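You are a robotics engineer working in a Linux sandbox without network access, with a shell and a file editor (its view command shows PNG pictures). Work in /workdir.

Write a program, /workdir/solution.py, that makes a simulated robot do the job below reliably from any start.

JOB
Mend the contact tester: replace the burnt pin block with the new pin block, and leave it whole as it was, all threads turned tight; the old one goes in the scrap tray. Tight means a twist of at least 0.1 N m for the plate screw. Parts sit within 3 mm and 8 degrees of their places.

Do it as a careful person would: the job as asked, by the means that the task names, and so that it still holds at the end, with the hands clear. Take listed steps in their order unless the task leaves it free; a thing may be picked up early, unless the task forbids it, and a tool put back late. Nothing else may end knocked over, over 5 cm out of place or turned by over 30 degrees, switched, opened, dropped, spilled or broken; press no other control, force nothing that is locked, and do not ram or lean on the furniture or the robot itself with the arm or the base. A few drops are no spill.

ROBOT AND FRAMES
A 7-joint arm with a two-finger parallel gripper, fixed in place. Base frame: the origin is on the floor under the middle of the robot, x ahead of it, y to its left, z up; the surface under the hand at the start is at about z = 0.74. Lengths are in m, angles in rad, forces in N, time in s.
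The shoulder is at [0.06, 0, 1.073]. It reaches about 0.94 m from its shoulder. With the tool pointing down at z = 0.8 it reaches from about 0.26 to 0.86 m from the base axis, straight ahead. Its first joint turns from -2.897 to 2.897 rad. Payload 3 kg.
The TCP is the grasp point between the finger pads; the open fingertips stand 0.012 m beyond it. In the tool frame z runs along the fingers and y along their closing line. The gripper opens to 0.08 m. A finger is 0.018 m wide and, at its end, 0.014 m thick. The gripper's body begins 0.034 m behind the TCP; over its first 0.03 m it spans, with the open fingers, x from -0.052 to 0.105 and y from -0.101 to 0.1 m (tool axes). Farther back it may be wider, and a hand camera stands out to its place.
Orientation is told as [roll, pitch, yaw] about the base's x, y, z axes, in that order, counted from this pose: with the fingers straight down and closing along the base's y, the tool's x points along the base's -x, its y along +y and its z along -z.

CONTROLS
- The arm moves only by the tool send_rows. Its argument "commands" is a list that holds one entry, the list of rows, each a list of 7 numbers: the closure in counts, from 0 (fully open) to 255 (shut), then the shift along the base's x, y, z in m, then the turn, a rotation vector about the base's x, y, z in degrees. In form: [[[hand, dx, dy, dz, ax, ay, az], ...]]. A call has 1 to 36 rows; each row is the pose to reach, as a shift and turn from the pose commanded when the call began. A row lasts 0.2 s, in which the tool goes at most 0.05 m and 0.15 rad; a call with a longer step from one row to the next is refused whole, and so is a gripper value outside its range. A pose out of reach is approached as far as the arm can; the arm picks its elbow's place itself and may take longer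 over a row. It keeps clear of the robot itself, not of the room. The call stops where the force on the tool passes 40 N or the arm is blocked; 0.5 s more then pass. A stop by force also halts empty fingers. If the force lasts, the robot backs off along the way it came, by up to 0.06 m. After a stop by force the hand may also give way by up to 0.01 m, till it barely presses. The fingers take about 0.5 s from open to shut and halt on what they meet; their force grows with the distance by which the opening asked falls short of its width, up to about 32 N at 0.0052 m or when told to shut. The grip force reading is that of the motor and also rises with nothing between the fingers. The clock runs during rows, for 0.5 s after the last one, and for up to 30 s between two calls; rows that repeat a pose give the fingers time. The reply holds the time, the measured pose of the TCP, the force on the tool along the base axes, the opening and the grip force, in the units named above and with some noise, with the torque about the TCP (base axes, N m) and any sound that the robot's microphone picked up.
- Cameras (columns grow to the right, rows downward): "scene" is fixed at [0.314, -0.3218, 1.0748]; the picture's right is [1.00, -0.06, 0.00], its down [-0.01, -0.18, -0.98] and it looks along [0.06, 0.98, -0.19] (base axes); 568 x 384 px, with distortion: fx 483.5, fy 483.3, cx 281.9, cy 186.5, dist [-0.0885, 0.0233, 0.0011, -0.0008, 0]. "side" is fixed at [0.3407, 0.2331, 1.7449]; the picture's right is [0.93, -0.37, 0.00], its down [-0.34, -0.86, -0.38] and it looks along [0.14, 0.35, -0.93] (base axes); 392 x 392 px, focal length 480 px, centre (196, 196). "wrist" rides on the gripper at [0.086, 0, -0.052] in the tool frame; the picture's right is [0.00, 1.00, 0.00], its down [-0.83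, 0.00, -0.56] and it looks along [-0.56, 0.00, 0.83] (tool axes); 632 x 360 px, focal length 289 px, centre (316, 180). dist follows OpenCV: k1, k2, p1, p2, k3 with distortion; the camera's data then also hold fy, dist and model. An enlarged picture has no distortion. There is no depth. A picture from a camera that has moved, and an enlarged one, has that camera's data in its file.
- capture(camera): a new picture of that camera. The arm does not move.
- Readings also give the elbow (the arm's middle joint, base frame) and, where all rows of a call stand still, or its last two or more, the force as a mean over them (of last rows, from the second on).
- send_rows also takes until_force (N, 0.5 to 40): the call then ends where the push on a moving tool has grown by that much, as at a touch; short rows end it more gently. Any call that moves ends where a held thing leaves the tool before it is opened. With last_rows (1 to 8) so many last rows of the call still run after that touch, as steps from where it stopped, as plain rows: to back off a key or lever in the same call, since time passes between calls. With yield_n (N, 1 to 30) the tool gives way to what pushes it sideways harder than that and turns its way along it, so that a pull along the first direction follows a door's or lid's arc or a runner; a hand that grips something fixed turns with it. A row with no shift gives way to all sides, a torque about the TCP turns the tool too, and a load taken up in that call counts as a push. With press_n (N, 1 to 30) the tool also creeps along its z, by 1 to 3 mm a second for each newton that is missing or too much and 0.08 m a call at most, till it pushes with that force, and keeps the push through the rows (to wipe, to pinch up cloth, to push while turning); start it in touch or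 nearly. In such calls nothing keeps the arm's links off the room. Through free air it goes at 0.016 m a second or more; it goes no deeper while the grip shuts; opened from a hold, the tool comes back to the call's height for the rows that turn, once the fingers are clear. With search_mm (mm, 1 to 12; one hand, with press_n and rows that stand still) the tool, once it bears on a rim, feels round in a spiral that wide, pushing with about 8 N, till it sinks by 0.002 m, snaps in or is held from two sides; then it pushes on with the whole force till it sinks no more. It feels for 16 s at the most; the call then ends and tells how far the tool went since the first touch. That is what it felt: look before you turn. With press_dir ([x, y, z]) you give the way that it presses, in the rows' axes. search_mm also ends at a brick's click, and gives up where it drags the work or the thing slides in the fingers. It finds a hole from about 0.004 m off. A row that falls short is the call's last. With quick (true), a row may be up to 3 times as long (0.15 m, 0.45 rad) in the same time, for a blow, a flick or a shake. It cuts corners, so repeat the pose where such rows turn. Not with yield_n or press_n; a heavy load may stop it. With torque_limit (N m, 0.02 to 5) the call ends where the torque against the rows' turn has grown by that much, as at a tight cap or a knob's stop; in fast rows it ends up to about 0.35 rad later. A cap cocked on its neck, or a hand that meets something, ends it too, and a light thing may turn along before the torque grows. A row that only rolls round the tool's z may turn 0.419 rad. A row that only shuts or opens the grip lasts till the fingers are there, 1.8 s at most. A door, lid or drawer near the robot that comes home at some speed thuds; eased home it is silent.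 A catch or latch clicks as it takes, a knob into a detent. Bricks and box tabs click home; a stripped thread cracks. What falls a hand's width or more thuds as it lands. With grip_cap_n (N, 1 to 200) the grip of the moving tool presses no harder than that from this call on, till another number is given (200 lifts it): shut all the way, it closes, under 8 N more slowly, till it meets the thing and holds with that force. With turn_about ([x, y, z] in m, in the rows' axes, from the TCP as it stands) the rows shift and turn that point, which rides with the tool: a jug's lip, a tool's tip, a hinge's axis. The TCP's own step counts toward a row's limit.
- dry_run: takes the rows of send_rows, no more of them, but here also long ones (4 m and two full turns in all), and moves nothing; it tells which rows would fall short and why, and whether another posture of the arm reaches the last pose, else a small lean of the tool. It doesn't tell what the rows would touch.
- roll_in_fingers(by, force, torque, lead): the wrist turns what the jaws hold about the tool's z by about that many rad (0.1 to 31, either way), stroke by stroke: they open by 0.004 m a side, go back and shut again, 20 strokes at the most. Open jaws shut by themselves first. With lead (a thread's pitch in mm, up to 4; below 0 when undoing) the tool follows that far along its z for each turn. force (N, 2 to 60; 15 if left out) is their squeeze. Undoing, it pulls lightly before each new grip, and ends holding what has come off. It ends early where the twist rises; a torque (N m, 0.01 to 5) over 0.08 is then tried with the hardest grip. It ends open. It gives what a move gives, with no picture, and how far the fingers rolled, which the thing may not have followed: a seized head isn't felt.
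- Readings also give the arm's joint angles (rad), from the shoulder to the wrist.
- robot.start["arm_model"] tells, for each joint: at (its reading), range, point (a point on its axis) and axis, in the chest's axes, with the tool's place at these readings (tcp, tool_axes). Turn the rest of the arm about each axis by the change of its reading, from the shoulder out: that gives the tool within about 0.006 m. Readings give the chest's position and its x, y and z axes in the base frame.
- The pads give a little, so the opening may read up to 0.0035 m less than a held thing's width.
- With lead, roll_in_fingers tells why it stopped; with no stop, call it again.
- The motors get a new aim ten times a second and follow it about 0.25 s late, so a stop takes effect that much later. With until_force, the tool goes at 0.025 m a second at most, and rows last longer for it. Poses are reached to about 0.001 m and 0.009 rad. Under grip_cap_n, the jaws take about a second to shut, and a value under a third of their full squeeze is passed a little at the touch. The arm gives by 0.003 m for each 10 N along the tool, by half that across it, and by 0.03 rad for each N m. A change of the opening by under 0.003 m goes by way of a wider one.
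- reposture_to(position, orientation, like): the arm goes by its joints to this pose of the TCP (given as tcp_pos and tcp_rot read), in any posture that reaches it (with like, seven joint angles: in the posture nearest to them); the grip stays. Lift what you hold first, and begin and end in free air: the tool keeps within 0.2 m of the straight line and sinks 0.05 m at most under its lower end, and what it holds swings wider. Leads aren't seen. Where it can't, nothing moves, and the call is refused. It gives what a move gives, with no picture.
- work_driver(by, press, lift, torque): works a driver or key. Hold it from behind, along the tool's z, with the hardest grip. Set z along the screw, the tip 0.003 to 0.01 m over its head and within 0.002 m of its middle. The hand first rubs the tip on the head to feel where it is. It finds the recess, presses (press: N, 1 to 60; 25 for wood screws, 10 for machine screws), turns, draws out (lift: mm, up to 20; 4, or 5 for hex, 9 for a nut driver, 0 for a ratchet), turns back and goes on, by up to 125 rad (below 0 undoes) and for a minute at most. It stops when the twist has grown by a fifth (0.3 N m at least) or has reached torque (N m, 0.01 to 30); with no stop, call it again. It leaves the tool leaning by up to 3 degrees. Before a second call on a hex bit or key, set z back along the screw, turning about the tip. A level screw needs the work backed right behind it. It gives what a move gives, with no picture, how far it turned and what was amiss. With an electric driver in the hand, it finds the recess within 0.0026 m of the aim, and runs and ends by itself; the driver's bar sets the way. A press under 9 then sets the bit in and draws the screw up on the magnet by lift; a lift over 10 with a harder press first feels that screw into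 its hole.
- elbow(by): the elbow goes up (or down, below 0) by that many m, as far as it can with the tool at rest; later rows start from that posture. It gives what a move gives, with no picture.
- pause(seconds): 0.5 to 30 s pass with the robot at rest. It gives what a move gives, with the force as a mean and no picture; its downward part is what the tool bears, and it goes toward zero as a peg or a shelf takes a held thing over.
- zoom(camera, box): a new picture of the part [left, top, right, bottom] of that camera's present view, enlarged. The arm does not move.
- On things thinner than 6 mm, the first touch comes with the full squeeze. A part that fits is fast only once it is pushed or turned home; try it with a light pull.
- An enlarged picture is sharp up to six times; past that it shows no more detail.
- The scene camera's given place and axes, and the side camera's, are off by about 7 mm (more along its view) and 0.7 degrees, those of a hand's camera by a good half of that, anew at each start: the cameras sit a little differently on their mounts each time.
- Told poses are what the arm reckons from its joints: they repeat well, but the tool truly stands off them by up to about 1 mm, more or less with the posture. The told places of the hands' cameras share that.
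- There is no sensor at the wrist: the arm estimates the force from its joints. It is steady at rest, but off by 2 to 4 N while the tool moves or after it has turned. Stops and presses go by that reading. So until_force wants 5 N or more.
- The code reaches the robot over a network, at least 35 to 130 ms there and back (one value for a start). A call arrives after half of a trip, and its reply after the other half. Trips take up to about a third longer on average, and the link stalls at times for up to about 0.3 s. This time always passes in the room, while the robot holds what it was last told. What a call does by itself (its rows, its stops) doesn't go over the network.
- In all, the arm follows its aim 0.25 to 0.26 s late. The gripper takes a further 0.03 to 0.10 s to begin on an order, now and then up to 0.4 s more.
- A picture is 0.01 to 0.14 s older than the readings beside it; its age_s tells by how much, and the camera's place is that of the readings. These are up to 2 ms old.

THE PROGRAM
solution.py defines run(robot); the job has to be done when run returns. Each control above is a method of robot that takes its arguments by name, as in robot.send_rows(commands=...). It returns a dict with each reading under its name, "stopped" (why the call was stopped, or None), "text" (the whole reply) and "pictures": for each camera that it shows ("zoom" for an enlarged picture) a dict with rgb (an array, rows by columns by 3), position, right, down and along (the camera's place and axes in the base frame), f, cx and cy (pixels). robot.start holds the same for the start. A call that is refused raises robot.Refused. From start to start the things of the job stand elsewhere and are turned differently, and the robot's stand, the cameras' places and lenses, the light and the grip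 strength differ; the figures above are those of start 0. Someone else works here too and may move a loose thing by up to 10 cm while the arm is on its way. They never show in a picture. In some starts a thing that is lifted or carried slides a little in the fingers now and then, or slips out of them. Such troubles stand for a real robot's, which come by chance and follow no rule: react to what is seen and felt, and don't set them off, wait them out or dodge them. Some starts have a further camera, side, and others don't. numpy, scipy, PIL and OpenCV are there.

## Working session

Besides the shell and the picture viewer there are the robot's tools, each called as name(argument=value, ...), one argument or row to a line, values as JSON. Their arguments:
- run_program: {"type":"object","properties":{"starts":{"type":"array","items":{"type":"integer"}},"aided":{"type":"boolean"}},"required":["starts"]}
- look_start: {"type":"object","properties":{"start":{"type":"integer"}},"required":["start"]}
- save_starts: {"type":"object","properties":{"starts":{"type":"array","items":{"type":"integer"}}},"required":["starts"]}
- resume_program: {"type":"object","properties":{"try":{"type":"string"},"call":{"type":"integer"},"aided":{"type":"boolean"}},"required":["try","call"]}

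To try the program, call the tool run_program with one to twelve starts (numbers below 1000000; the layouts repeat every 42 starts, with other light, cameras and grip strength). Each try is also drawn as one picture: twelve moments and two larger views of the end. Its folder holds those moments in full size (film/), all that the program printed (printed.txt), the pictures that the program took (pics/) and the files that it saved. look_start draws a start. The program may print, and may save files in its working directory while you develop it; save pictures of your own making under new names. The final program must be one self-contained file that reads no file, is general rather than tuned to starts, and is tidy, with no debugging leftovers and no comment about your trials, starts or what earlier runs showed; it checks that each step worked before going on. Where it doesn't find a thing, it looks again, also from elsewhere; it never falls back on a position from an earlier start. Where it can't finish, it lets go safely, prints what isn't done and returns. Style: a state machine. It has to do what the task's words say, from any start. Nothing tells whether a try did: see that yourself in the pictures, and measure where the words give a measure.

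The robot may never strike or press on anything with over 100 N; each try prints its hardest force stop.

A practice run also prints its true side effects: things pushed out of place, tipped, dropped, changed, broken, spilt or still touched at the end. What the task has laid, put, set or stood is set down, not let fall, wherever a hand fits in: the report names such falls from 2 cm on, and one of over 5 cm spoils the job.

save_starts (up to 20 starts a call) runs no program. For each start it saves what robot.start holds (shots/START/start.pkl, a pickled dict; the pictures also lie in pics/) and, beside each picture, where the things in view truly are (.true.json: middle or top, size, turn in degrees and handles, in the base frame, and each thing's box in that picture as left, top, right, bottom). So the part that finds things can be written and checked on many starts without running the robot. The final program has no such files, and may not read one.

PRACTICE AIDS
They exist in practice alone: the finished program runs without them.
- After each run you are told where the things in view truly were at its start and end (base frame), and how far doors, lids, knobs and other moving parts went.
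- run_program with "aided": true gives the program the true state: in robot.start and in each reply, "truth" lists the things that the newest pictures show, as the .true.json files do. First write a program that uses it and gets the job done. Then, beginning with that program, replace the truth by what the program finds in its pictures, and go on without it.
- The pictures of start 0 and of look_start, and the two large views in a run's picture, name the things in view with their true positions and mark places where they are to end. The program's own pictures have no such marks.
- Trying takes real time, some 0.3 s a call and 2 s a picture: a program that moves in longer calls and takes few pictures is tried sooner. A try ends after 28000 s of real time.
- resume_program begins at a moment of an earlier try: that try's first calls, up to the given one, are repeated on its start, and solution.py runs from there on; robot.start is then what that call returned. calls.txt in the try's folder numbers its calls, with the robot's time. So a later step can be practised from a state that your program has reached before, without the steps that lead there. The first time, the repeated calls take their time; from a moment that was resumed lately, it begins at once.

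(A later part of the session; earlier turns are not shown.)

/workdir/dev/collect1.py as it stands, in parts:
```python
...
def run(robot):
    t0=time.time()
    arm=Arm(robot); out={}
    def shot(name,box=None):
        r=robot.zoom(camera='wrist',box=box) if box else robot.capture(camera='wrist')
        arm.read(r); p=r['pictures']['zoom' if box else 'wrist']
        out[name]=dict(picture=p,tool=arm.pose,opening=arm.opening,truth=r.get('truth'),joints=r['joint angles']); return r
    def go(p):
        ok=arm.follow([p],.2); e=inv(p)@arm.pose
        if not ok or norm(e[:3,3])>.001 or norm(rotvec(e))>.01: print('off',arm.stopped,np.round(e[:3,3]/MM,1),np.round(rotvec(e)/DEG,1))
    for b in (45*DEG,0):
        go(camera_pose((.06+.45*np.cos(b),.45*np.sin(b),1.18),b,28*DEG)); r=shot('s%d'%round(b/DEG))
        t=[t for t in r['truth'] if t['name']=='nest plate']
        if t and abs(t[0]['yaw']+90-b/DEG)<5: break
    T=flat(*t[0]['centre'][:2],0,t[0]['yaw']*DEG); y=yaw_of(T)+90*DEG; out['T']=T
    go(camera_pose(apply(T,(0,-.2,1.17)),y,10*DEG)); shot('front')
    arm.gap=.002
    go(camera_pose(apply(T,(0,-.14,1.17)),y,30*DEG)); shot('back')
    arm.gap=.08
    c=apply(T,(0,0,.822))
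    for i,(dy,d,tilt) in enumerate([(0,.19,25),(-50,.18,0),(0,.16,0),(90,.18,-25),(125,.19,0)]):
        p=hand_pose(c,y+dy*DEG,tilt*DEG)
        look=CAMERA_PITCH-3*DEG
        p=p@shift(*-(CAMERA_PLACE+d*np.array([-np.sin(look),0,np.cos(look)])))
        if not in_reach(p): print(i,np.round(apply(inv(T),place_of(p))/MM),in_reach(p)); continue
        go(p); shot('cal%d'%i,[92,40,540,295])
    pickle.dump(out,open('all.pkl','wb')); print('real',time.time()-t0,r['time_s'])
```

run_program(
  starts=[0,3,5,7,10,18,19,25,28,34,38,39],
  aided=true,
)

```text
start 0: the program crashed; ended at 3 s after 2 calls; force stops 0; side effects: none; picture: runs/013_start0/film.png
truly, at the start (base frame, m): new pin block middle [0.287, 0.607, 0.758], turned 144.0 degrees; keeper plate middle [0.514, 0.578, 0.8], turned -45.0 degrees; brass spacer middle [0.463, 0.629, 0.811], turned -45.0 degrees; brass spacer middle [0.565, 0.527, 0.811], turned -45.0 degrees; nest plate middle [0.514, 0.578, 0.831], turned -45.0 degrees; burnt pin block middle [0.53, 0.561, 0.798], turned -45.0 degrees; scrap tray top [0.613, 0.394, 0.744], turned -49.0 degrees
truly, at the end (base frame, m): new pin block middle [0.287, 0.607, 0.758], turned 144.0 degrees; keeper plate middle [0.514, 0.578, 0.8], turned -45.0 degrees; brass spacer middle [0.463, 0.629, 0.811], turned -45.0 degrees; brass spacer middle [0.565, 0.527, 0.811], turned -45.0 degrees; nest plate middle [0.514, 0.578, 0.831], turned -45.0 degrees; plate screw middle [0.463, 0.629, 0.822], turned -45.0 degrees; plate screw middle [0.565, 0.527, 0.822], turned -45.0 degrees; burnt pin block middle [0.53, 0.561, 0.798], turned -45.0 degrees; scrap tray top [0.613, 0.394, 0.744], turned -49.0 degrees; electric cross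 screwdriver middle [0.706, 0.484, 0.899], turned -45.0 degrees; way bar (green end pushed in: it drives in; red: o middle [0.703, 0.48, 0.848], slid to 0.005 (shut -0.005, open 0.005); scrap tray middle [0.613, 0.394, 0.752], turned -49.0 degrees; cross screwdriver middle [0.768, 0.423, 0.841], turned -45.0 degrees; electric cross screwdriver shaft middle [0.706, 0.484, 0.795], turned to 0.0 degrees (shut 0.0, open 360.0)
truly, parts that move: way bar (green end pushed in: it drives in; red: o slides from -5 (shut) to 5 (open) mm: 5 at the start, 5 to 5 on the way, 5 at the end; electric cross screwdriver shaft turns from 0 (shut) to 360 (open) degrees: 0 at the start, 0 to 0 on the way, 0 at the end
off None [ 0.2 -0.9  0.9] [-0.   0.2  0.2]
Traceback (most recent call last):
  File "solution.py", line 358, in run
    go(camera_pose((.06+.45*np.cos(b),.45*np.sin(b),1.18),b,28*DEG)); r=shot('s%d'%round(b/DEG))
                                                                        ~~~~^^^^^^^^^^^^^^^^^^^^
  File "solution.py", line 352, in shot
    arm.read(r); p=r['pictures']['zoom' if box else 'wrist']
    ~~~~~~~~^^^
  File "solution.py", line 304, in read
    self.pose = shift(*reply["tcp_pos"]) @ turn(*Rotation.from_euler(
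                       ~~~~~^^^^^^^^^^^
KeyError: 'tcp_pos'

start 3: the program crashed; ended at 3 s after 2 calls; force stops 0; side effects: none; picture: runs/013_start3/film.png
truly, at the start (base frame, m): new pin block middle [0.302, 0.466, 0.758], turned -41.0 degrees; keeper plate middle [0.479, 0.542, 0.8], turned -45.0 degrees; brass spacer middle [0.428, 0.593, 0.811], turned -45.0 degrees; nest plate middle [0.479, 0.542, 0.831], turned -45.0 degrees; burnt pin block middle [0.495, 0.526, 0.798], turned -45.0 degrees; scrap tray top [0.404, 0.453, 0.744], turned 22.0 degrees
truly, at the end (base frame, m): new pin block middle [0.302, 0.466, 0.758], turned -41.0 degrees; keeper plate middle [0.479, 0.542, 0.8], turned -45.0 degrees; brass spacer middle [0.428, 0.593, 0.811], turned -45.0 degrees; nest plate middle [0.479, 0.542, 0.831], turned -45.0 degrees; plate screw middle [0.428, 0.593, 0.822], turned -45.0 degrees; plate screw middle [0.53, 0.491, 0.822], turned -45.0 degrees; burnt pin block middle [0.495, 0.526, 0.798], turned -45.0 degrees; scrap tray top [0.404, 0.453, 0.744], turned 22.0 degrees; electric cross screwdriver middle [0.671, 0.448, 0.899], turned -45.0 degrees; way bar (green end pushed in: it drives in; red: o middle [0.667, 0.445, 0.848], slid to 0.005 (shut -0.005, open 0.005); scrap tray middle [0.404, 0.453, 0.752], turned 22.0 degrees; cross screwdriver middle [0.732, 0.388, 0.841], turned -45.0 degrees; electric cross screwdriver shaft middle [0.671, 0.448, 0.795], turned to 0.0 degrees (shut 0.0, open 360.0)
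truly, parts that move: way bar (green end pushed in: it drives in; red: o slides from -5 (shut) to 5 (open) mm: 5 at the start, 5 to 5 on the way, 5 at the end; electric cross screwdriver shaft turns from 0 (shut) to 360 (open) degrees: 0 at the start, 0 to 0 on the way, 0 at the end
off None [-0.5 -0.9 -0.1] [-0.3 -0.1 -0.1]
Traceback (most recent call last):
  File "solution.py", line 358, in run
    go(camera_pose((.06+.45*np.cos(b),.45*np.sin(b),1.18),b,28*DEG)); r=shot('s%d'%round(b/DEG))
                                                                        ~~~~^^^^^^^^^^^^^^^^^^^^
  File "solution.py", line 352, in shot
    arm.read(r); p=r['pictures']['zoom' if box else 'wrist']
    ~~~~~~~~^^^
  File "solution.py", line 304, in read
    self.pose = shift(*reply["tcp_pos"]) @ turn(*Rotation.from_euler(
                       ~~~~~^^^^^^^^^^^
KeyError: 'tcp_pos'

start 5: the program crashed; ended at 2 s after 2 calls; force stops 0; side effects: none; picture: runs/013_start5/film.png
truly, at the start (base frame, m): new pin block middle [0.675, 0.515, 0.758], turned 125.0 degrees; keeper plate middle [0.549, 0.472, 0.8], turned -45.0 degrees; brass spacer middle [0.499, 0.523, 0.811], turned -45.0 degrees; nest plate middle [0.549, 0.472, 0.831], turned -45.0 degrees; plate screw middle [0.499, 0.523, 0.822], turned -45.0 degrees; burnt pin block middle [0.566, 0.455, 0.798], turned -45.0 degrees; scrap tray top [0.648, 0.288, 0.744], turned -49.0 degrees; screw stand middle [0.433, 0.631, 0.749], turned -45.0 degrees
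truly, at the end (base frame, m): new pin block middle [0.675, 0.515, 0.758], turned 125.0 degrees; keeper plate middle [0.549, 0.472, 0.8], turned -45.0 degrees; brass spacer middle [0.499, 0.523, 0.811], turned -45.0 degrees; nest plate middle [0.549, 0.472, 0.831], turned -45.0 degrees; plate screw middle [0.499, 0.523, 0.822], turned -45.0 degrees; plate screw middle [0.6, 0.421, 0.822], turned -45.0 degrees; burnt pin block middle [0.566, 0.455, 0.798], turned -45.0 degrees; scrap tray top [0.648, 0.288, 0.744], turned -49.0 degrees; electric cross screwdriver middle [0.741, 0.377, 0.899], turned -45.0 degrees; way bar (green end pushed in: it drives in; red: o middle [0.738, 0.374, 0.848], slid to 0.005 (shut -0.005, open 0.005); scrap tray middle [0.648, 0.288, 0.752], turned -49.0 degrees; electric cross screwdriver shaft middle [0.742, 0.378, 0.795], turned to 0.0 degrees (shut 0.0, open 360.0)
truly, parts that move: way bar (green end pushed in: it drives in; red: o slides from -5 (shut) to 5 (open) mm: 5 at the start, 5 to 5 on the way, 5 at the end; electric cross screwdriver shaft turns from 0 (shut) to 360 (open) degrees: 0 at the start, 0 to 0 on the way, 0 at the end
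Traceback (most recent call last):
  File "solution.py", line 358, in run
    go(camera_pose((.06+.45*np.cos(b),.45*np.sin(b),1.18),b,28*DEG)); r=shot('s%d'%round(b/DEG))
                                                                        ~~~~^^^^^^^^^^^^^^^^^^^^
  File "solution.py", line 352, in shot
    arm.read(r); p=r['pictures']['zoom' if box else 'wrist']
    ~~~~~~~~^^^
  File "solution.py", line 304, in read
    self.pose = shift(*reply["tcp_pos"]) @ turn(*Rotation.from_euler(
                       ~~~~~^^^^^^^^^^^
KeyError: 'tcp_pos'

start 7: the program crashed; ended at 3 s after 2 calls; force stops 0; side effects: none; picture: runs/013_start7/film.png
truly, at the start (base frame, m): new pin block middle [0.43, 0.639, 0.758], turned -157.0 degrees; keeper plate middle [0.514, 0.436, 0.8], turned -45.0 degrees; brass spacer middle [0.463, 0.487, 0.811], turned -45.0 degrees; nest plate middle [0.514, 0.436, 0.831], turned -45.0 degrees; burnt pin block middle [0.531, 0.42, 0.798], turned -45.0 degrees; scrap tray top [0.491, 0.32, 0.744], turned 143.0 degrees; scrap tray middle [0.491, 0.32, 0.752], turned 143.0 degrees
truly, at the end (base frame, m): new pin block middle [0.43, 0.639, 0.758], turned -157.0 degrees; keeper plate middle [0.514, 0.436, 0.8], turned -45.0 degrees; brass spacer middle [0.463, 0.487, 0.811], turned -45.0 degrees; nest plate middle [0.514, 0.436, 0.831], turned -45.0 degrees; plate screw middle [0.463, 0.487, 0.822], turned -45.0 degrees; plate screw middle [0.565, 0.386, 0.822], turned -45.0 degrees; burnt pin block middle [0.531, 0.42, 0.798], turned -45.0 degrees; scrap tray top [0.491, 0.32, 0.744], turned 143.0 degrees; electric cross screwdriver middle [0.706, 0.342, 0.899], turned -45.0 degrees; scrap tray middle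 [0.491, 0.32, 0.752], turned 143.0 degrees; way bar (green end pushed in: it drives in; red: o middle [0.703, 0.339, 0.848], slid to 0.005 (shut -0.005, open 0.005); electric cross screwdriver shaft middle [0.706, 0.343, 0.795], turned to 0.0 degrees (shut 0.0, open 360.0); cross screwdriver middle [0.768, 0.282, 0.841], turned -45.0 degrees; screw stand middle [0.397, 0.596, 0.749], turned -45.0 degrees
truly, parts that move: way bar (green end pushed in: it drives in; red: o slides from -5 (shut) to 5 (open) mm: 5 at the start, 5 to 5 on the way, 5 at the end; electric cross screwdriver shaft turns from 0 (shut) to 360 (open) degrees: 0 at the start, 0 to 0 on the way, 0 at the end
Traceback (most recent call last):
  File "solution.py", line 358, in run
    go(camera_pose((.06+.45*np.cos(b),.45*np.sin(b),1.18),b,28*DEG)); r=shot('s%d'%round(b/DEG))
                                                                        ~~~~^^^^^^^^^^^^^^^^^^^^
  File "solution.py", line 352, in shot
    arm.read(r); p=r['pictures']['zoom' if box else 'wrist']
    ~~~~~~~~^^^
  File "solution.py", line 304, in read
    self.pose = shift(*reply["tcp_pos"]) @ turn(*Rotation.from_euler(
                       ~~~~~^^^^^^^^^^^
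KeyError: 'tcp_pos'

start 10: the program crashed; ended at 2 s after 2 calls; force stops 0; side effects: none; picture: runs/013_start10/film.png
truly, at the start (base frame, m): new pin block middle [0.267, 0.712, 0.758], turned 42.0 degrees; keeper plate middle [0.479, 0.542, 0.8], turned -45.0 degrees; brass spacer middle [0.428, 0.593, 0.811], turned -45.0 degrees; nest plate middle [0.479, 0.542, 0.831], turned -45.0 degrees; plate screw middle [0.428, 0.593, 0.822], turned -45.0 degrees; plate screw middle [0.53, 0.491, 0.822], turned -45.0 degrees; burnt pin block middle [0.495, 0.526, 0.798], turned -45.0 degrees; scrap tray top [0.306, 0.525, 0.744], turned -140.0 degrees; scrap tray middle [0.306, 0.525, 0.752], turned -140.0 degrees; electric cross screwdriver middle [0.671, 0.448, 0.899], turned -45.0 degrees; way bar (green end pushed in: it drives in; red: o middle [0.667, 0.445, 0.848], slid to 0.005 (shut -0.005, open 0.005); screw stand middle [0.362, 0.701, 0.749], turned -45.0 degrees
truly, at the end (base frame, m): new pin block middle [0.267, 0.712, 0.758], turned 42.0 degrees; keeper plate middle [0.479, 0.542, 0.8], turned -45.0 degrees; brass spacer middle [0.428, 0.593, 0.811], turned -45.0 degrees; nest plate middle [0.479, 0.542, 0.831], turned -45.0 degrees; plate screw middle [0.428, 0.593, 0.822], turned -45.0 degrees; plate screw middle [0.53, 0.491, 0.822], turned -45.0 degrees; burnt pin block middle [0.495, 0.526, 0.798], turned -45.0 degrees; scrap tray top [0.306, 0.525, 0.744], turned -140.0 degrees; electric cross screwdriver middle [0.671, 0.448, 0.899], turned -45.0 degrees; way bar (green end pushed in: it drives in; red: o middle [0.667, 0.445, 0.848], slid to 0.005 (shut -0.005, open 0.005); cross screwdriver middle [0.732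, 0.388, 0.841], turned -45.0 degrees; electric cross screwdriver shaft middle [0.671, 0.448, 0.795], turned to 0.0 degrees (shut 0.0, open 360.0); scrap tray middle [0.306, 0.525, 0.752], turned -140.0 degrees
truly, parts that move: way bar (green end pushed in: it drives in; red: o slides from -5 (shut) to 5 (open) mm: 5 at the start, 5 to 5 on the way, 5 at the end; electric cross screwdriver shaft turns from 0 (shut) to 360 (open) degrees: 0 at the start, 0 to 0 on the way, 0 at the end
Traceback (most recent call last):
  File "solution.py", line 358, in run
    go(camera_pose((.06+.45*np.cos(b),.45*np.sin(b),1.18),b,28*DEG)); r=shot('s%d'%round(b/DEG))
                                                                        ~~~~^^^^^^^^^^^^^^^^^^^^
  File "solution.py", line 352, in shot
    arm.read(r); p=r['pictures']['zoom' if box else 'wrist']
    ~~~~~~~~^^^
  File "solution.py", line 304, in read
    self.pose = shift(*reply["tcp_pos"]) @ turn(*Rotation.from_euler(
                       ~~~~~^^^^^^^^^^^
KeyError: 'tcp_pos'

start 18: the program crashed; ended at 2 s after 2 calls; force stops 0; side effects: none; picture: runs/013_start18/film.png
truly, at the start (base frame, m): new pin block middle [0.564, 0.65, 0.758], turned -91.0 degrees; keeper plate middle [0.514, 0.578, 0.8], turned -45.0 degrees; brass spacer middle [0.463, 0.629, 0.811], turned -45.0 degrees; nest plate middle [0.514, 0.578, 0.831], turned -45.0 degrees; plate screw middle [0.463, 0.629, 0.822], turned -45.0 degrees; plate screw middle [0.565, 0.527, 0.822], turned -45.0 degrees; burnt pin block middle [0.53, 0.561, 0.798], turned -45.0 degrees; scrap tray top [0.613, 0.394, 0.744], turned -49.0 degrees; scrap tray middle [0.613, 0.394, 0.752], turned -49.0 degrees; electric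 cross screwdriver middle [0.706, 0.484, 0.899], turned -45.0 degrees; way bar (green end pushed in: it drives in; red: o middle [0.703, 0.48, 0.848], slid to 0.005 (shut -0.005, open 0.005); cross screwdriver middle [0.768, 0.423, 0.841], turned -45.0 degrees
truly, at the end (base frame, m): new pin block middle [0.564, 0.65, 0.758], turned -91.0 degrees; keeper plate middle [0.514, 0.578, 0.8], turned -45.0 degrees; brass spacer middle [0.463, 0.629, 0.811], turned -45.0 degrees; nest plate middle [0.514, 0.578, 0.831], turned -45.0 degrees; plate screw middle [0.463, 0.629, 0.822], turned -45.0 degrees; plate screw middle [0.565, 0.527, 0.822], turned -45.0 degrees; burnt pin block middle [0.53, 0.561, 0.798], turned -45.0 degrees; scrap tray top [0.613, 0.394, 0.744], turned -49.0 degrees; electric cross screwdriver middle [0.706, 0.484, 0.899], turned -45.0 degrees; way bar (green end pushed in: it drives in; red: o middle [0.703, 0.48, 0.848], slid to 0.005 (shut -0.005, open 0.005); scrap tray middle [0.613, 0.394, 0.752], turned -49.0 degrees; cross screwdriver middle [0.768, 0.423, 0.841], turned -45.0 degrees; electric cross screwdriver shaft middle [0.706, 0.484, 0.795], turned to 0.0 degrees (shut 0.0, open 360.0)
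truly, parts that move: way bar (green end pushed in: it drives in; red: o slides from -5 (shut) to 5 (open) mm: 5 at the start, 5 to 5 on the way, 5 at the end; electric cross screwdriver shaft turns from 0 (shut) to 360 (open) degrees: 0 at the start, 0 to 0 on the way, 0 at the end
Traceback (most recent call last):
  File "solution.py", line 358, in run
    go(camera_pose((.06+.45*np.cos(b),.45*np.sin(b),1.18),b,28*DEG)); r=shot('s%d'%round(b/DEG))
                                                                        ~~~~^^^^^^^^^^^^^^^^^^^^
  File "solution.py", line 352, in shot
    arm.read(r); p=r['pictures']['zoom' if box else 'wrist']
    ~~~~~~~~^^^
  File "solution.py", line 304, in read
    self.pose = shift(*reply["tcp_pos"]) @ turn(*Rotation.from_euler(
                       ~~~~~^^^^^^^^^^^
KeyError: 'tcp_pos'

start 19: the program crashed; ended at 3 s after 2 calls; force stops 0; side effects: none; picture: runs/013_start19/film.png
truly, at the start (base frame, m): new pin block middle [0.358, 0.714, 0.758], turned 179.0 degrees; keeper plate middle [0.585, 0.578, 0.8], turned -45.0 degrees; brass spacer middle [0.534, 0.629, 0.811], turned -45.0 degrees; nest plate middle [0.585, 0.578, 0.831], turned -45.0 degrees; plate screw middle [0.534, 0.629, 0.822], turned -45.0 degrees; burnt pin block middle [0.601, 0.561, 0.798], turned -45.0 degrees; scrap tray top [0.562, 0.45, 0.744], turned 46.0 degrees
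truly, at the end (base frame, m): new pin block middle [0.358, 0.714, 0.758], turned 179.0 degrees; keeper plate middle [0.585, 0.578, 0.8], turned -45.0 degrees; brass spacer middle [0.534, 0.629, 0.811], turned -45.0 degrees; nest plate middle [0.585, 0.578, 0.831], turned -45.0 degrees; plate screw middle [0.534, 0.629, 0.822], turned -45.0 degrees; plate screw middle [0.636, 0.527, 0.822], turned -45.0 degrees; burnt pin block middle [0.601, 0.561, 0.798], turned -45.0 degrees; scrap tray top [0.562, 0.45, 0.744], turned 46.0 degrees; scrap tray middle [0.562, 0.45, 0.752], turned 46.0 degrees; electric cross screwdriver middle [0.777, 0.483, 0.899], turned -45.0 degrees; way bar (green end pushed in: it drives in; red: o middle [0.773, 0.48, 0.848], slid to 0.005 (shut -0.005, open 0.005)
truly, parts that move: way bar (green end pushed in: it drives in; red: o slides from -5 (shut) to 5 (open) mm: 5 at the start, 5 to 5 on the way, 5 at the end
off None [ 0.4 -1.   0.2] [-0.3 -0.   0. ]
Traceback (most recent call last):
  File "solution.py", line 358, in run
    go(camera_pose((.06+.45*np.cos(b),.45*np.sin(b),1.18),b,28*DEG)); r=shot('s%d'%round(b/DEG))
                                                                        ~~~~^^^^^^^^^^^^^^^^^^^^
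  File "solution.py", line 352, in shot
    arm.read(r); p=r['pictures']['zoom' if box else 'wrist']
    ~~~~~~~~^^^
  File "solution.py", line 304, in read
    self.pose = shift(*reply["tcp_pos"]) @ turn(*Rotation.from_euler(
                       ~~~~~^^^^^^^^^^^
KeyError: 'tcp_pos'

start 25: the program crashed; ended at 3 s after 2 calls; force stops 0; side effects: none; picture: runs/013_start25/film.png
truly, at the start (base frame, m): new pin block middle [0.351, 0.483, 0.758], turned 75.0 degrees; keeper plate middle [0.372, 0.578, 0.8], turned -45.0 degrees; brass spacer middle [0.321, 0.629, 0.811], turned -45.0 degrees; nest plate middle [0.372, 0.578, 0.831], turned -45.0 degrees; plate screw middle [0.321, 0.629, 0.822], turned -45.0 degrees; burnt pin block middle [0.389, 0.561, 0.798], turned -45.0 degrees; scrap tray top [0.48, 0.44, 0.744], turned -118.0 degrees
truly, at the end (base frame, m): new pin block middle [0.351, 0.483, 0.758], turned 75.0 degrees; keeper plate middle [0.372, 0.578, 0.8], turned -45.0 degrees; brass spacer middle [0.321, 0.629, 0.811], turned -45.0 degrees; nest plate middle [0.372, 0.578, 0.831], turned -45.0 degrees; plate screw middle [0.321, 0.629, 0.822], turned -45.0 degrees; plate screw middle [0.423, 0.527, 0.822], turned -45.0 degrees; burnt pin block middle [0.389, 0.561, 0.798], turned -45.0 degrees; scrap tray top [0.48, 0.44, 0.744], turned -118.0 degrees; electric cross screwdriver middle [0.564, 0.483, 0.899], turned -45.0 degrees; way bar (green end pushed in: it drives in; red: o middle [0.561, 0.48, 0.848], slid to 0.005 (shut -0.005, open 0.005); cross screwdriver middle [0.626, 0.423, 0.841], turned -45.0 degrees; scrap tray middle [0.48, 0.44, 0.752], turned -118.0 degrees
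truly, parts that move: way bar (green end pushed in: it drives in; red: o slides from -5 (shut) to 5 (open) mm: 5 at the start, 5 to 5 on the way, 5 at the end; electric cross screwdriver shaft turns from 0 (shut) to 360 (open) degrees: 0 at the start, 0 to 0 on the way, 0 at the end
Traceback (most recent call last):
  File "solution.py", line 358, in run
    go(camera_pose((.06+.45*np.cos(b),.45*np.sin(b),1.18),b,28*DEG)); r=shot('s%d'%round(b/DEG))
                                                                        ~~~~^^^^^^^^^^^^^^^^^^^^
  File "solution.py", line 352, in shot
    arm.read(r); p=r['pictures']['zoom' if box else 'wrist']
    ~~~~~~~~^^^
  File "solution.py", line 304, in read
    self.pose = shift(*reply["tcp_pos"]) @ turn(*Rotation.from_euler(
                       ~~~~~^^^^^^^^^^^
KeyError: 'tcp_pos'

start 28: the program crashed; ended at 2 s after 2 calls; force stops 0; side effects: none; picture: runs/013_start28/film.png
truly, at the start (base frame, m): new pin block middle [0.525, 0.005, 0.758], turned 178.0 degrees; keeper plate middle [0.722, -0.005, 0.8], turned -90.0 degrees; brass spacer middle [0.722, 0.067, 0.811], turned -90.0 degrees; brass spacer middle [0.722, -0.077, 0.811], turned -90.0 degrees; nest plate middle [0.722, -0.005, 0.831], turned -90.0 degrees; plate screw middle [0.722, 0.067, 0.822], turned -90.0 degrees; plate screw middle [0.722, -0.077, 0.822], turned -90.0 degrees; burnt pin block middle [0.722, -0.028, 0.798], turned -90.0 degrees; scrap tray top [0.615, 0.012, 0.744], turned 103.0 degrees; scrap tray middle [0.615, 0.012, 0.752], turned 103.0 degrees; screw stand middle [0.752, 0.19, 0.749], turned -90.0 degrees
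truly, at the end (base frame, m): new pin block middle [0.525, 0.005, 0.758], turned 178.0 degrees; keeper plate middle [0.722, -0.005, 0.8], turned -90.0 degrees; brass spacer middle [0.722, 0.067, 0.811], turned -90.0 degrees; brass spacer middle [0.722, -0.077, 0.811], turned -90.0 degrees; nest plate middle [0.722, -0.005, 0.831], turned -90.0 degrees; burnt pin block middle [0.722, -0.028, 0.798], turned -90.0 degrees; scrap tray top [0.615, 0.012, 0.744], turned 103.0 degrees
Traceback (most recent call last):
  File "solution.py", line 358, in run
    go(camera_pose((.06+.45*np.cos(b),.45*np.sin(b),1.18),b,28*DEG)); r=shot('s%d'%round(b/DEG))
                                                                        ~~~~^^^^^^^^^^^^^^^^^^^^
  File "solution.py", line 352, in shot
    arm.read(r); p=r['pictures']['zoom' if box else 'wrist']
    ~~~~~~~~^^^
  File "solution.py", line 304, in read
    self.pose = shift(*reply["tcp_pos"]) @ turn(*Rotation.from_euler(
                       ~~~~~^^^^^^^^^^^
KeyError: 'tcp_pos'

start 34: the program crashed; ended at 2 s after 2 calls; force stops 0; side effects: none; picture: runs/013_start34/film.png
truly, at the start (base frame, m): new pin block middle [0.525, 0.616, 0.758], turned 144.0 degrees; keeper plate middle [0.443, 0.578, 0.8], turned -45.0 degrees; brass spacer middle [0.392, 0.629, 0.811], turned -45.0 degrees; nest plate middle [0.443, 0.578, 0.831], turned -45.0 degrees; plate screw middle [0.392, 0.629, 0.822], turned -45.0 degrees; plate screw middle [0.494, 0.527, 0.822], turned -45.0 degrees; burnt pin block middle [0.46, 0.561, 0.798], turned -45.0 degrees; scrap tray top [0.419, 0.448, 0.744], turned 111.0 degrees; scrap tray middle [0.419, 0.448, 0.752], turned 111.0 degrees
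truly, at the end (base frame, m): new pin block middle [0.525, 0.616, 0.758], turned 144.0 degrees; keeper plate middle [0.443, 0.578, 0.8], turned -45.0 degrees; brass spacer middle [0.392, 0.629, 0.811], turned -45.0 degrees; nest plate middle [0.443, 0.578, 0.831], turned -45.0 degrees; plate screw middle [0.392, 0.629, 0.822], turned -45.0 degrees; plate screw middle [0.494, 0.527, 0.822], turned -45.0 degrees; burnt pin block middle [0.46, 0.561, 0.798], turned -45.0 degrees; scrap tray top [0.419, 0.448, 0.744], turned 111.0 degrees; electric cross screwdriver middle [0.635, 0.483, 0.899], turned -45.0 degrees; way bar (green end pushed in: it drives in; red: o middle [0.632, 0.48, 0.848], slid to 0.005 (shut -0.005, open 0.005); cross screwdriver middle [0.697, 0.423, 0.841], turned -45.0 degrees; scrap tray middle [0.419, 0.448, 0.752], turned 111.0 degrees
truly, parts that move: way bar (green end pushed in: it drives in; red: o slides from -5 (shut) to 5 (open) mm: 5 at the start, 5 to 5 on the way, 5 at the end; electric cross screwdriver shaft turns from 0 (shut) to 360 (open) degrees: 0 at the start, 0 to 0 on the way, 0 at the end
Traceback (most recent call last):
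  File "solution.py", line 358, in run
    go(camera_pose((.06+.45*np.cos(b),.45*np.sin(b),1.18),b,28*DEG)); r=shot('s%d'%round(b/DEG))
                                                                        ~~~~^^^^^^^^^^^^^^^^^^^^
  File "solution.py", line 352, in shot
    arm.read(r); p=r['pictures']['zoom' if box else 'wrist']
    ~~~~~~~~^^^
  File "solution.py", line 304, in read
    self.pose = shift(*reply["tcp_pos"]) @ turn(*Rotation.from_euler(
                       ~~~~~^^^^^^^^^^^
KeyError: 'tcp_pos'

start 38: the program crashed; ended at 3 s after 2 calls; force stops 0; side effects: none; picture: runs/013_start38/film.png
truly, at the start (base frame, m): new pin block middle [0.944, 0.075, 0.758], turned 93.0 degrees; keeper plate middle [0.822, 0.145, 0.8], turned -90.0 degrees; brass spacer middle [0.822, 0.217, 0.811], turned -90.0 degrees; nest plate middle [0.822, 0.145, 0.831], turned -90.0 degrees; burnt pin block middle [0.822, 0.121, 0.798], turned -90.0 degrees; scrap tray top [0.762, -0.055, 0.744], turned -94.0 degrees
truly, at the end (base frame, m): new pin block middle [0.944, 0.075, 0.758], turned 93.0 degrees; keeper plate middle [0.822, 0.145, 0.8], turned -90.0 degrees; brass spacer middle [0.822, 0.217, 0.811], turned -90.0 degrees; nest plate middle [0.822, 0.145, 0.831], turned -90.0 degrees; plate screw middle [0.822, 0.217, 0.822], turned -90.0 degrees; burnt pin block middle [0.822, 0.121, 0.798], turned -90.0 degrees; scrap tray top [0.762, -0.055, 0.744], turned -94.0 degrees
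Traceback (most recent call last):
  File "solution.py", line 358, in run
    go(camera_pose((.06+.45*np.cos(b),.45*np.sin(b),1.18),b,28*DEG)); r=shot('s%d'%round(b/DEG))
                                                                        ~~~~^^^^^^^^^^^^^^^^^^^^
  File "solution.py", line 352, in shot
    arm.read(r); p=r['pictures']['zoom' if box else 'wrist']
    ~~~~~~~~^^^
  File "solution.py", line 304, in read
    self.pose = shift(*reply["tcp_pos"]) @ turn(*Rotation.from_euler(
                       ~~~~~^^^^^^^^^^^
KeyError: 'tcp_pos'

start 39: the program crashed; ended at 2 s after 2 calls; force stops 0; side effects: none; picture: runs/013_start39/film.png
truly, at the start (base frame, m): new pin block middle [0.5, 0.549, 0.758], turned 113.0 degrees; keeper plate middle [0.585, 0.578, 0.8], turned -45.0 degrees; brass spacer middle [0.534, 0.629, 0.811], turned -45.0 degrees; nest plate middle [0.585, 0.578, 0.831], turned -45.0 degrees; plate screw middle [0.534, 0.629, 0.822], turned -45.0 degrees; plate screw middle [0.636, 0.527, 0.822], turned -45.0 degrees; burnt pin block middle [0.601, 0.561, 0.798], turned -45.0 degrees; scrap tray top [0.674, 0.435, 0.744], turned -134.0 degrees; scrap tray middle [0.674, 0.435, 0.752], turned -134.0 degrees; electric cross screwdriver middle [0.777, 0.483, 0.899], turned -45.0 degrees; screw stand middle [0.468, 0.737, 0.749], turned -45.0 degrees; way bar (green end pushed in: it drives in; red: o middle [0.773, 0.48, 0.848], slid to 0.005 (shut -0.005, open 0.005)
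truly, at the end (base frame, m): new pin block middle [0.5, 0.549, 0.758], turned 113.0 degrees; keeper plate middle [0.585, 0.578, 0.8], turned -45.0 degrees; brass spacer middle [0.534, 0.629, 0.811], turned -45.0 degrees; nest plate middle [0.585, 0.578, 0.831], turned -45.0 degrees; plate screw middle [0.534, 0.629, 0.822], turned -45.0 degrees; plate screw middle [0.636, 0.527, 0.822], turned -45.0 degrees; burnt pin block middle [0.601, 0.561, 0.798], turned -45.0 degrees; scrap tray top [0.674, 0.435, 0.744], turned -134.0 degrees; electric cross screwdriver middle [0.777, 0.483, 0.899], turned -45.0 degrees; way bar (green end pushed in: it drives in; red: o middle [0.773, 0.48, 0.848], slid to 0.005 (shut -0.005, open 0.005); scrap tray middle [0.674, 0.435, 0.752], turned -134.0 degrees
truly, parts that move: way bar (green end pushed in: it drives in; red: o slides from -5 (shut) to 5 (open) mm: 5 at the start, 5 to 5 on the way, 5 at the end
Traceback (most recent call last):
  File "solution.py", line 358, in run
    go(camera_pose((.06+.45*np.cos(b),.45*np.sin(b),1.18),b,28*DEG)); r=shot('s%d'%round(b/DEG))
                                                                        ~~~~^^^^^^^^^^^^^^^^^^^^
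  File "solution.py", line 352, in shot
    arm.read(r); p=r['pictures']['zoom' if box else 'wrist']
    ~~~~~~~~^^^
  File "solution.py", line 304, in read
    self.pose = shift(*reply["tcp_pos"]) @ turn(*Rotation.from_euler(
                       ~~~~~^^^^^^^^^^^
KeyError: 'tcp_pos'
```

```bash
cd /workdir; sed -i "s/arm.read(r); p=/p=/; s/,joints=r\['joint angles'\]//; s/,r\['time_s'\])/,list(r))/" dev/collect1.py
cat src/00_head.py src/10_shape.py src/20_hand.py dev/collect1.py > solution.py
```

```text
(no output)
```

run_program(
  starts=[38],
  aided=true,
)

```text
start 38: the program ran to its end; ended at 20 s after 16 calls; force stops 0; side effects: none; picture: runs/014_start38/film.png
truly, at the start (base frame, m): new pin block middle [0.944, 0.075, 0.758], turned 93.0 degrees; keeper plate middle [0.822, 0.145, 0.8], turned -90.0 degrees; brass spacer middle [0.822, 0.217, 0.811], turned -90.0 degrees; nest plate middle [0.822, 0.145, 0.831], turned -90.0 degrees; burnt pin block middle [0.822, 0.121, 0.798], turned -90.0 degrees; scrap tray top [0.762, -0.055, 0.744], turned -94.0 degrees
truly, at the end (base frame, m): new pin block middle [0.944, 0.075, 0.758], turned 93.0 degrees; keeper plate middle [0.822, 0.145, 0.8], turned -90.0 degrees; brass spacer middle [0.822, 0.217, 0.811], turned -90.0 degrees; nest plate middle [0.822, 0.145, 0.831], turned -90.0 degrees; plate screw middle [0.822, 0.217, 0.822], turned -90.0 degrees; plate screw middle [0.822, 0.073, 0.822], turned -90.0 degrees; burnt pin block middle [0.822, 0.121, 0.798], turned -90.0 degrees; scrap tray top [0.762, -0.055, 0.744], turned -94.0 degrees; electric cross screwdriver middle [0.891, -0.058, 0.899], turned -90.0 degrees; way bar (green end pushed in: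 it drives in; red: o middle [0.886, -0.058, 0.848], slid to 0.005 (shut -0.005, open 0.005); electric cross screwdriver shaft middle [0.892, -0.058, 0.795], turned to 0.0 degrees (shut 0.0, open 360.0); scrap tray middle [0.762, -0.055, 0.752], turned -94.0 degrees; screw stand middle [0.852, 0.34, 0.749], turned -90.0 degrees; cross screwdriver middle [0.892, -0.144, 0.841], turned -90.0 degrees; leaflet middle [1.16, 0.24, 0.873], turned -88.0 degrees
truly, parts that move: way bar (green end pushed in: it drives in; red: o slides from -5 (shut) to 5 (open) mm: 5 at the start, 5 to 5 on the way, 5 at the end; electric cross screwdriver shaft turns from 0 (shut) to 360 (open) degrees: 0 at the start, 0 to 0 on the way, 0 at the end
3 [-37.   0. 918.] False
off None [ 0.2 -0.4  0.9] [-0.1 -0.1 -0. ]
real 11.330546140670776 ['stopped', 'text', 'taken', 'truth', 'pictures']
```

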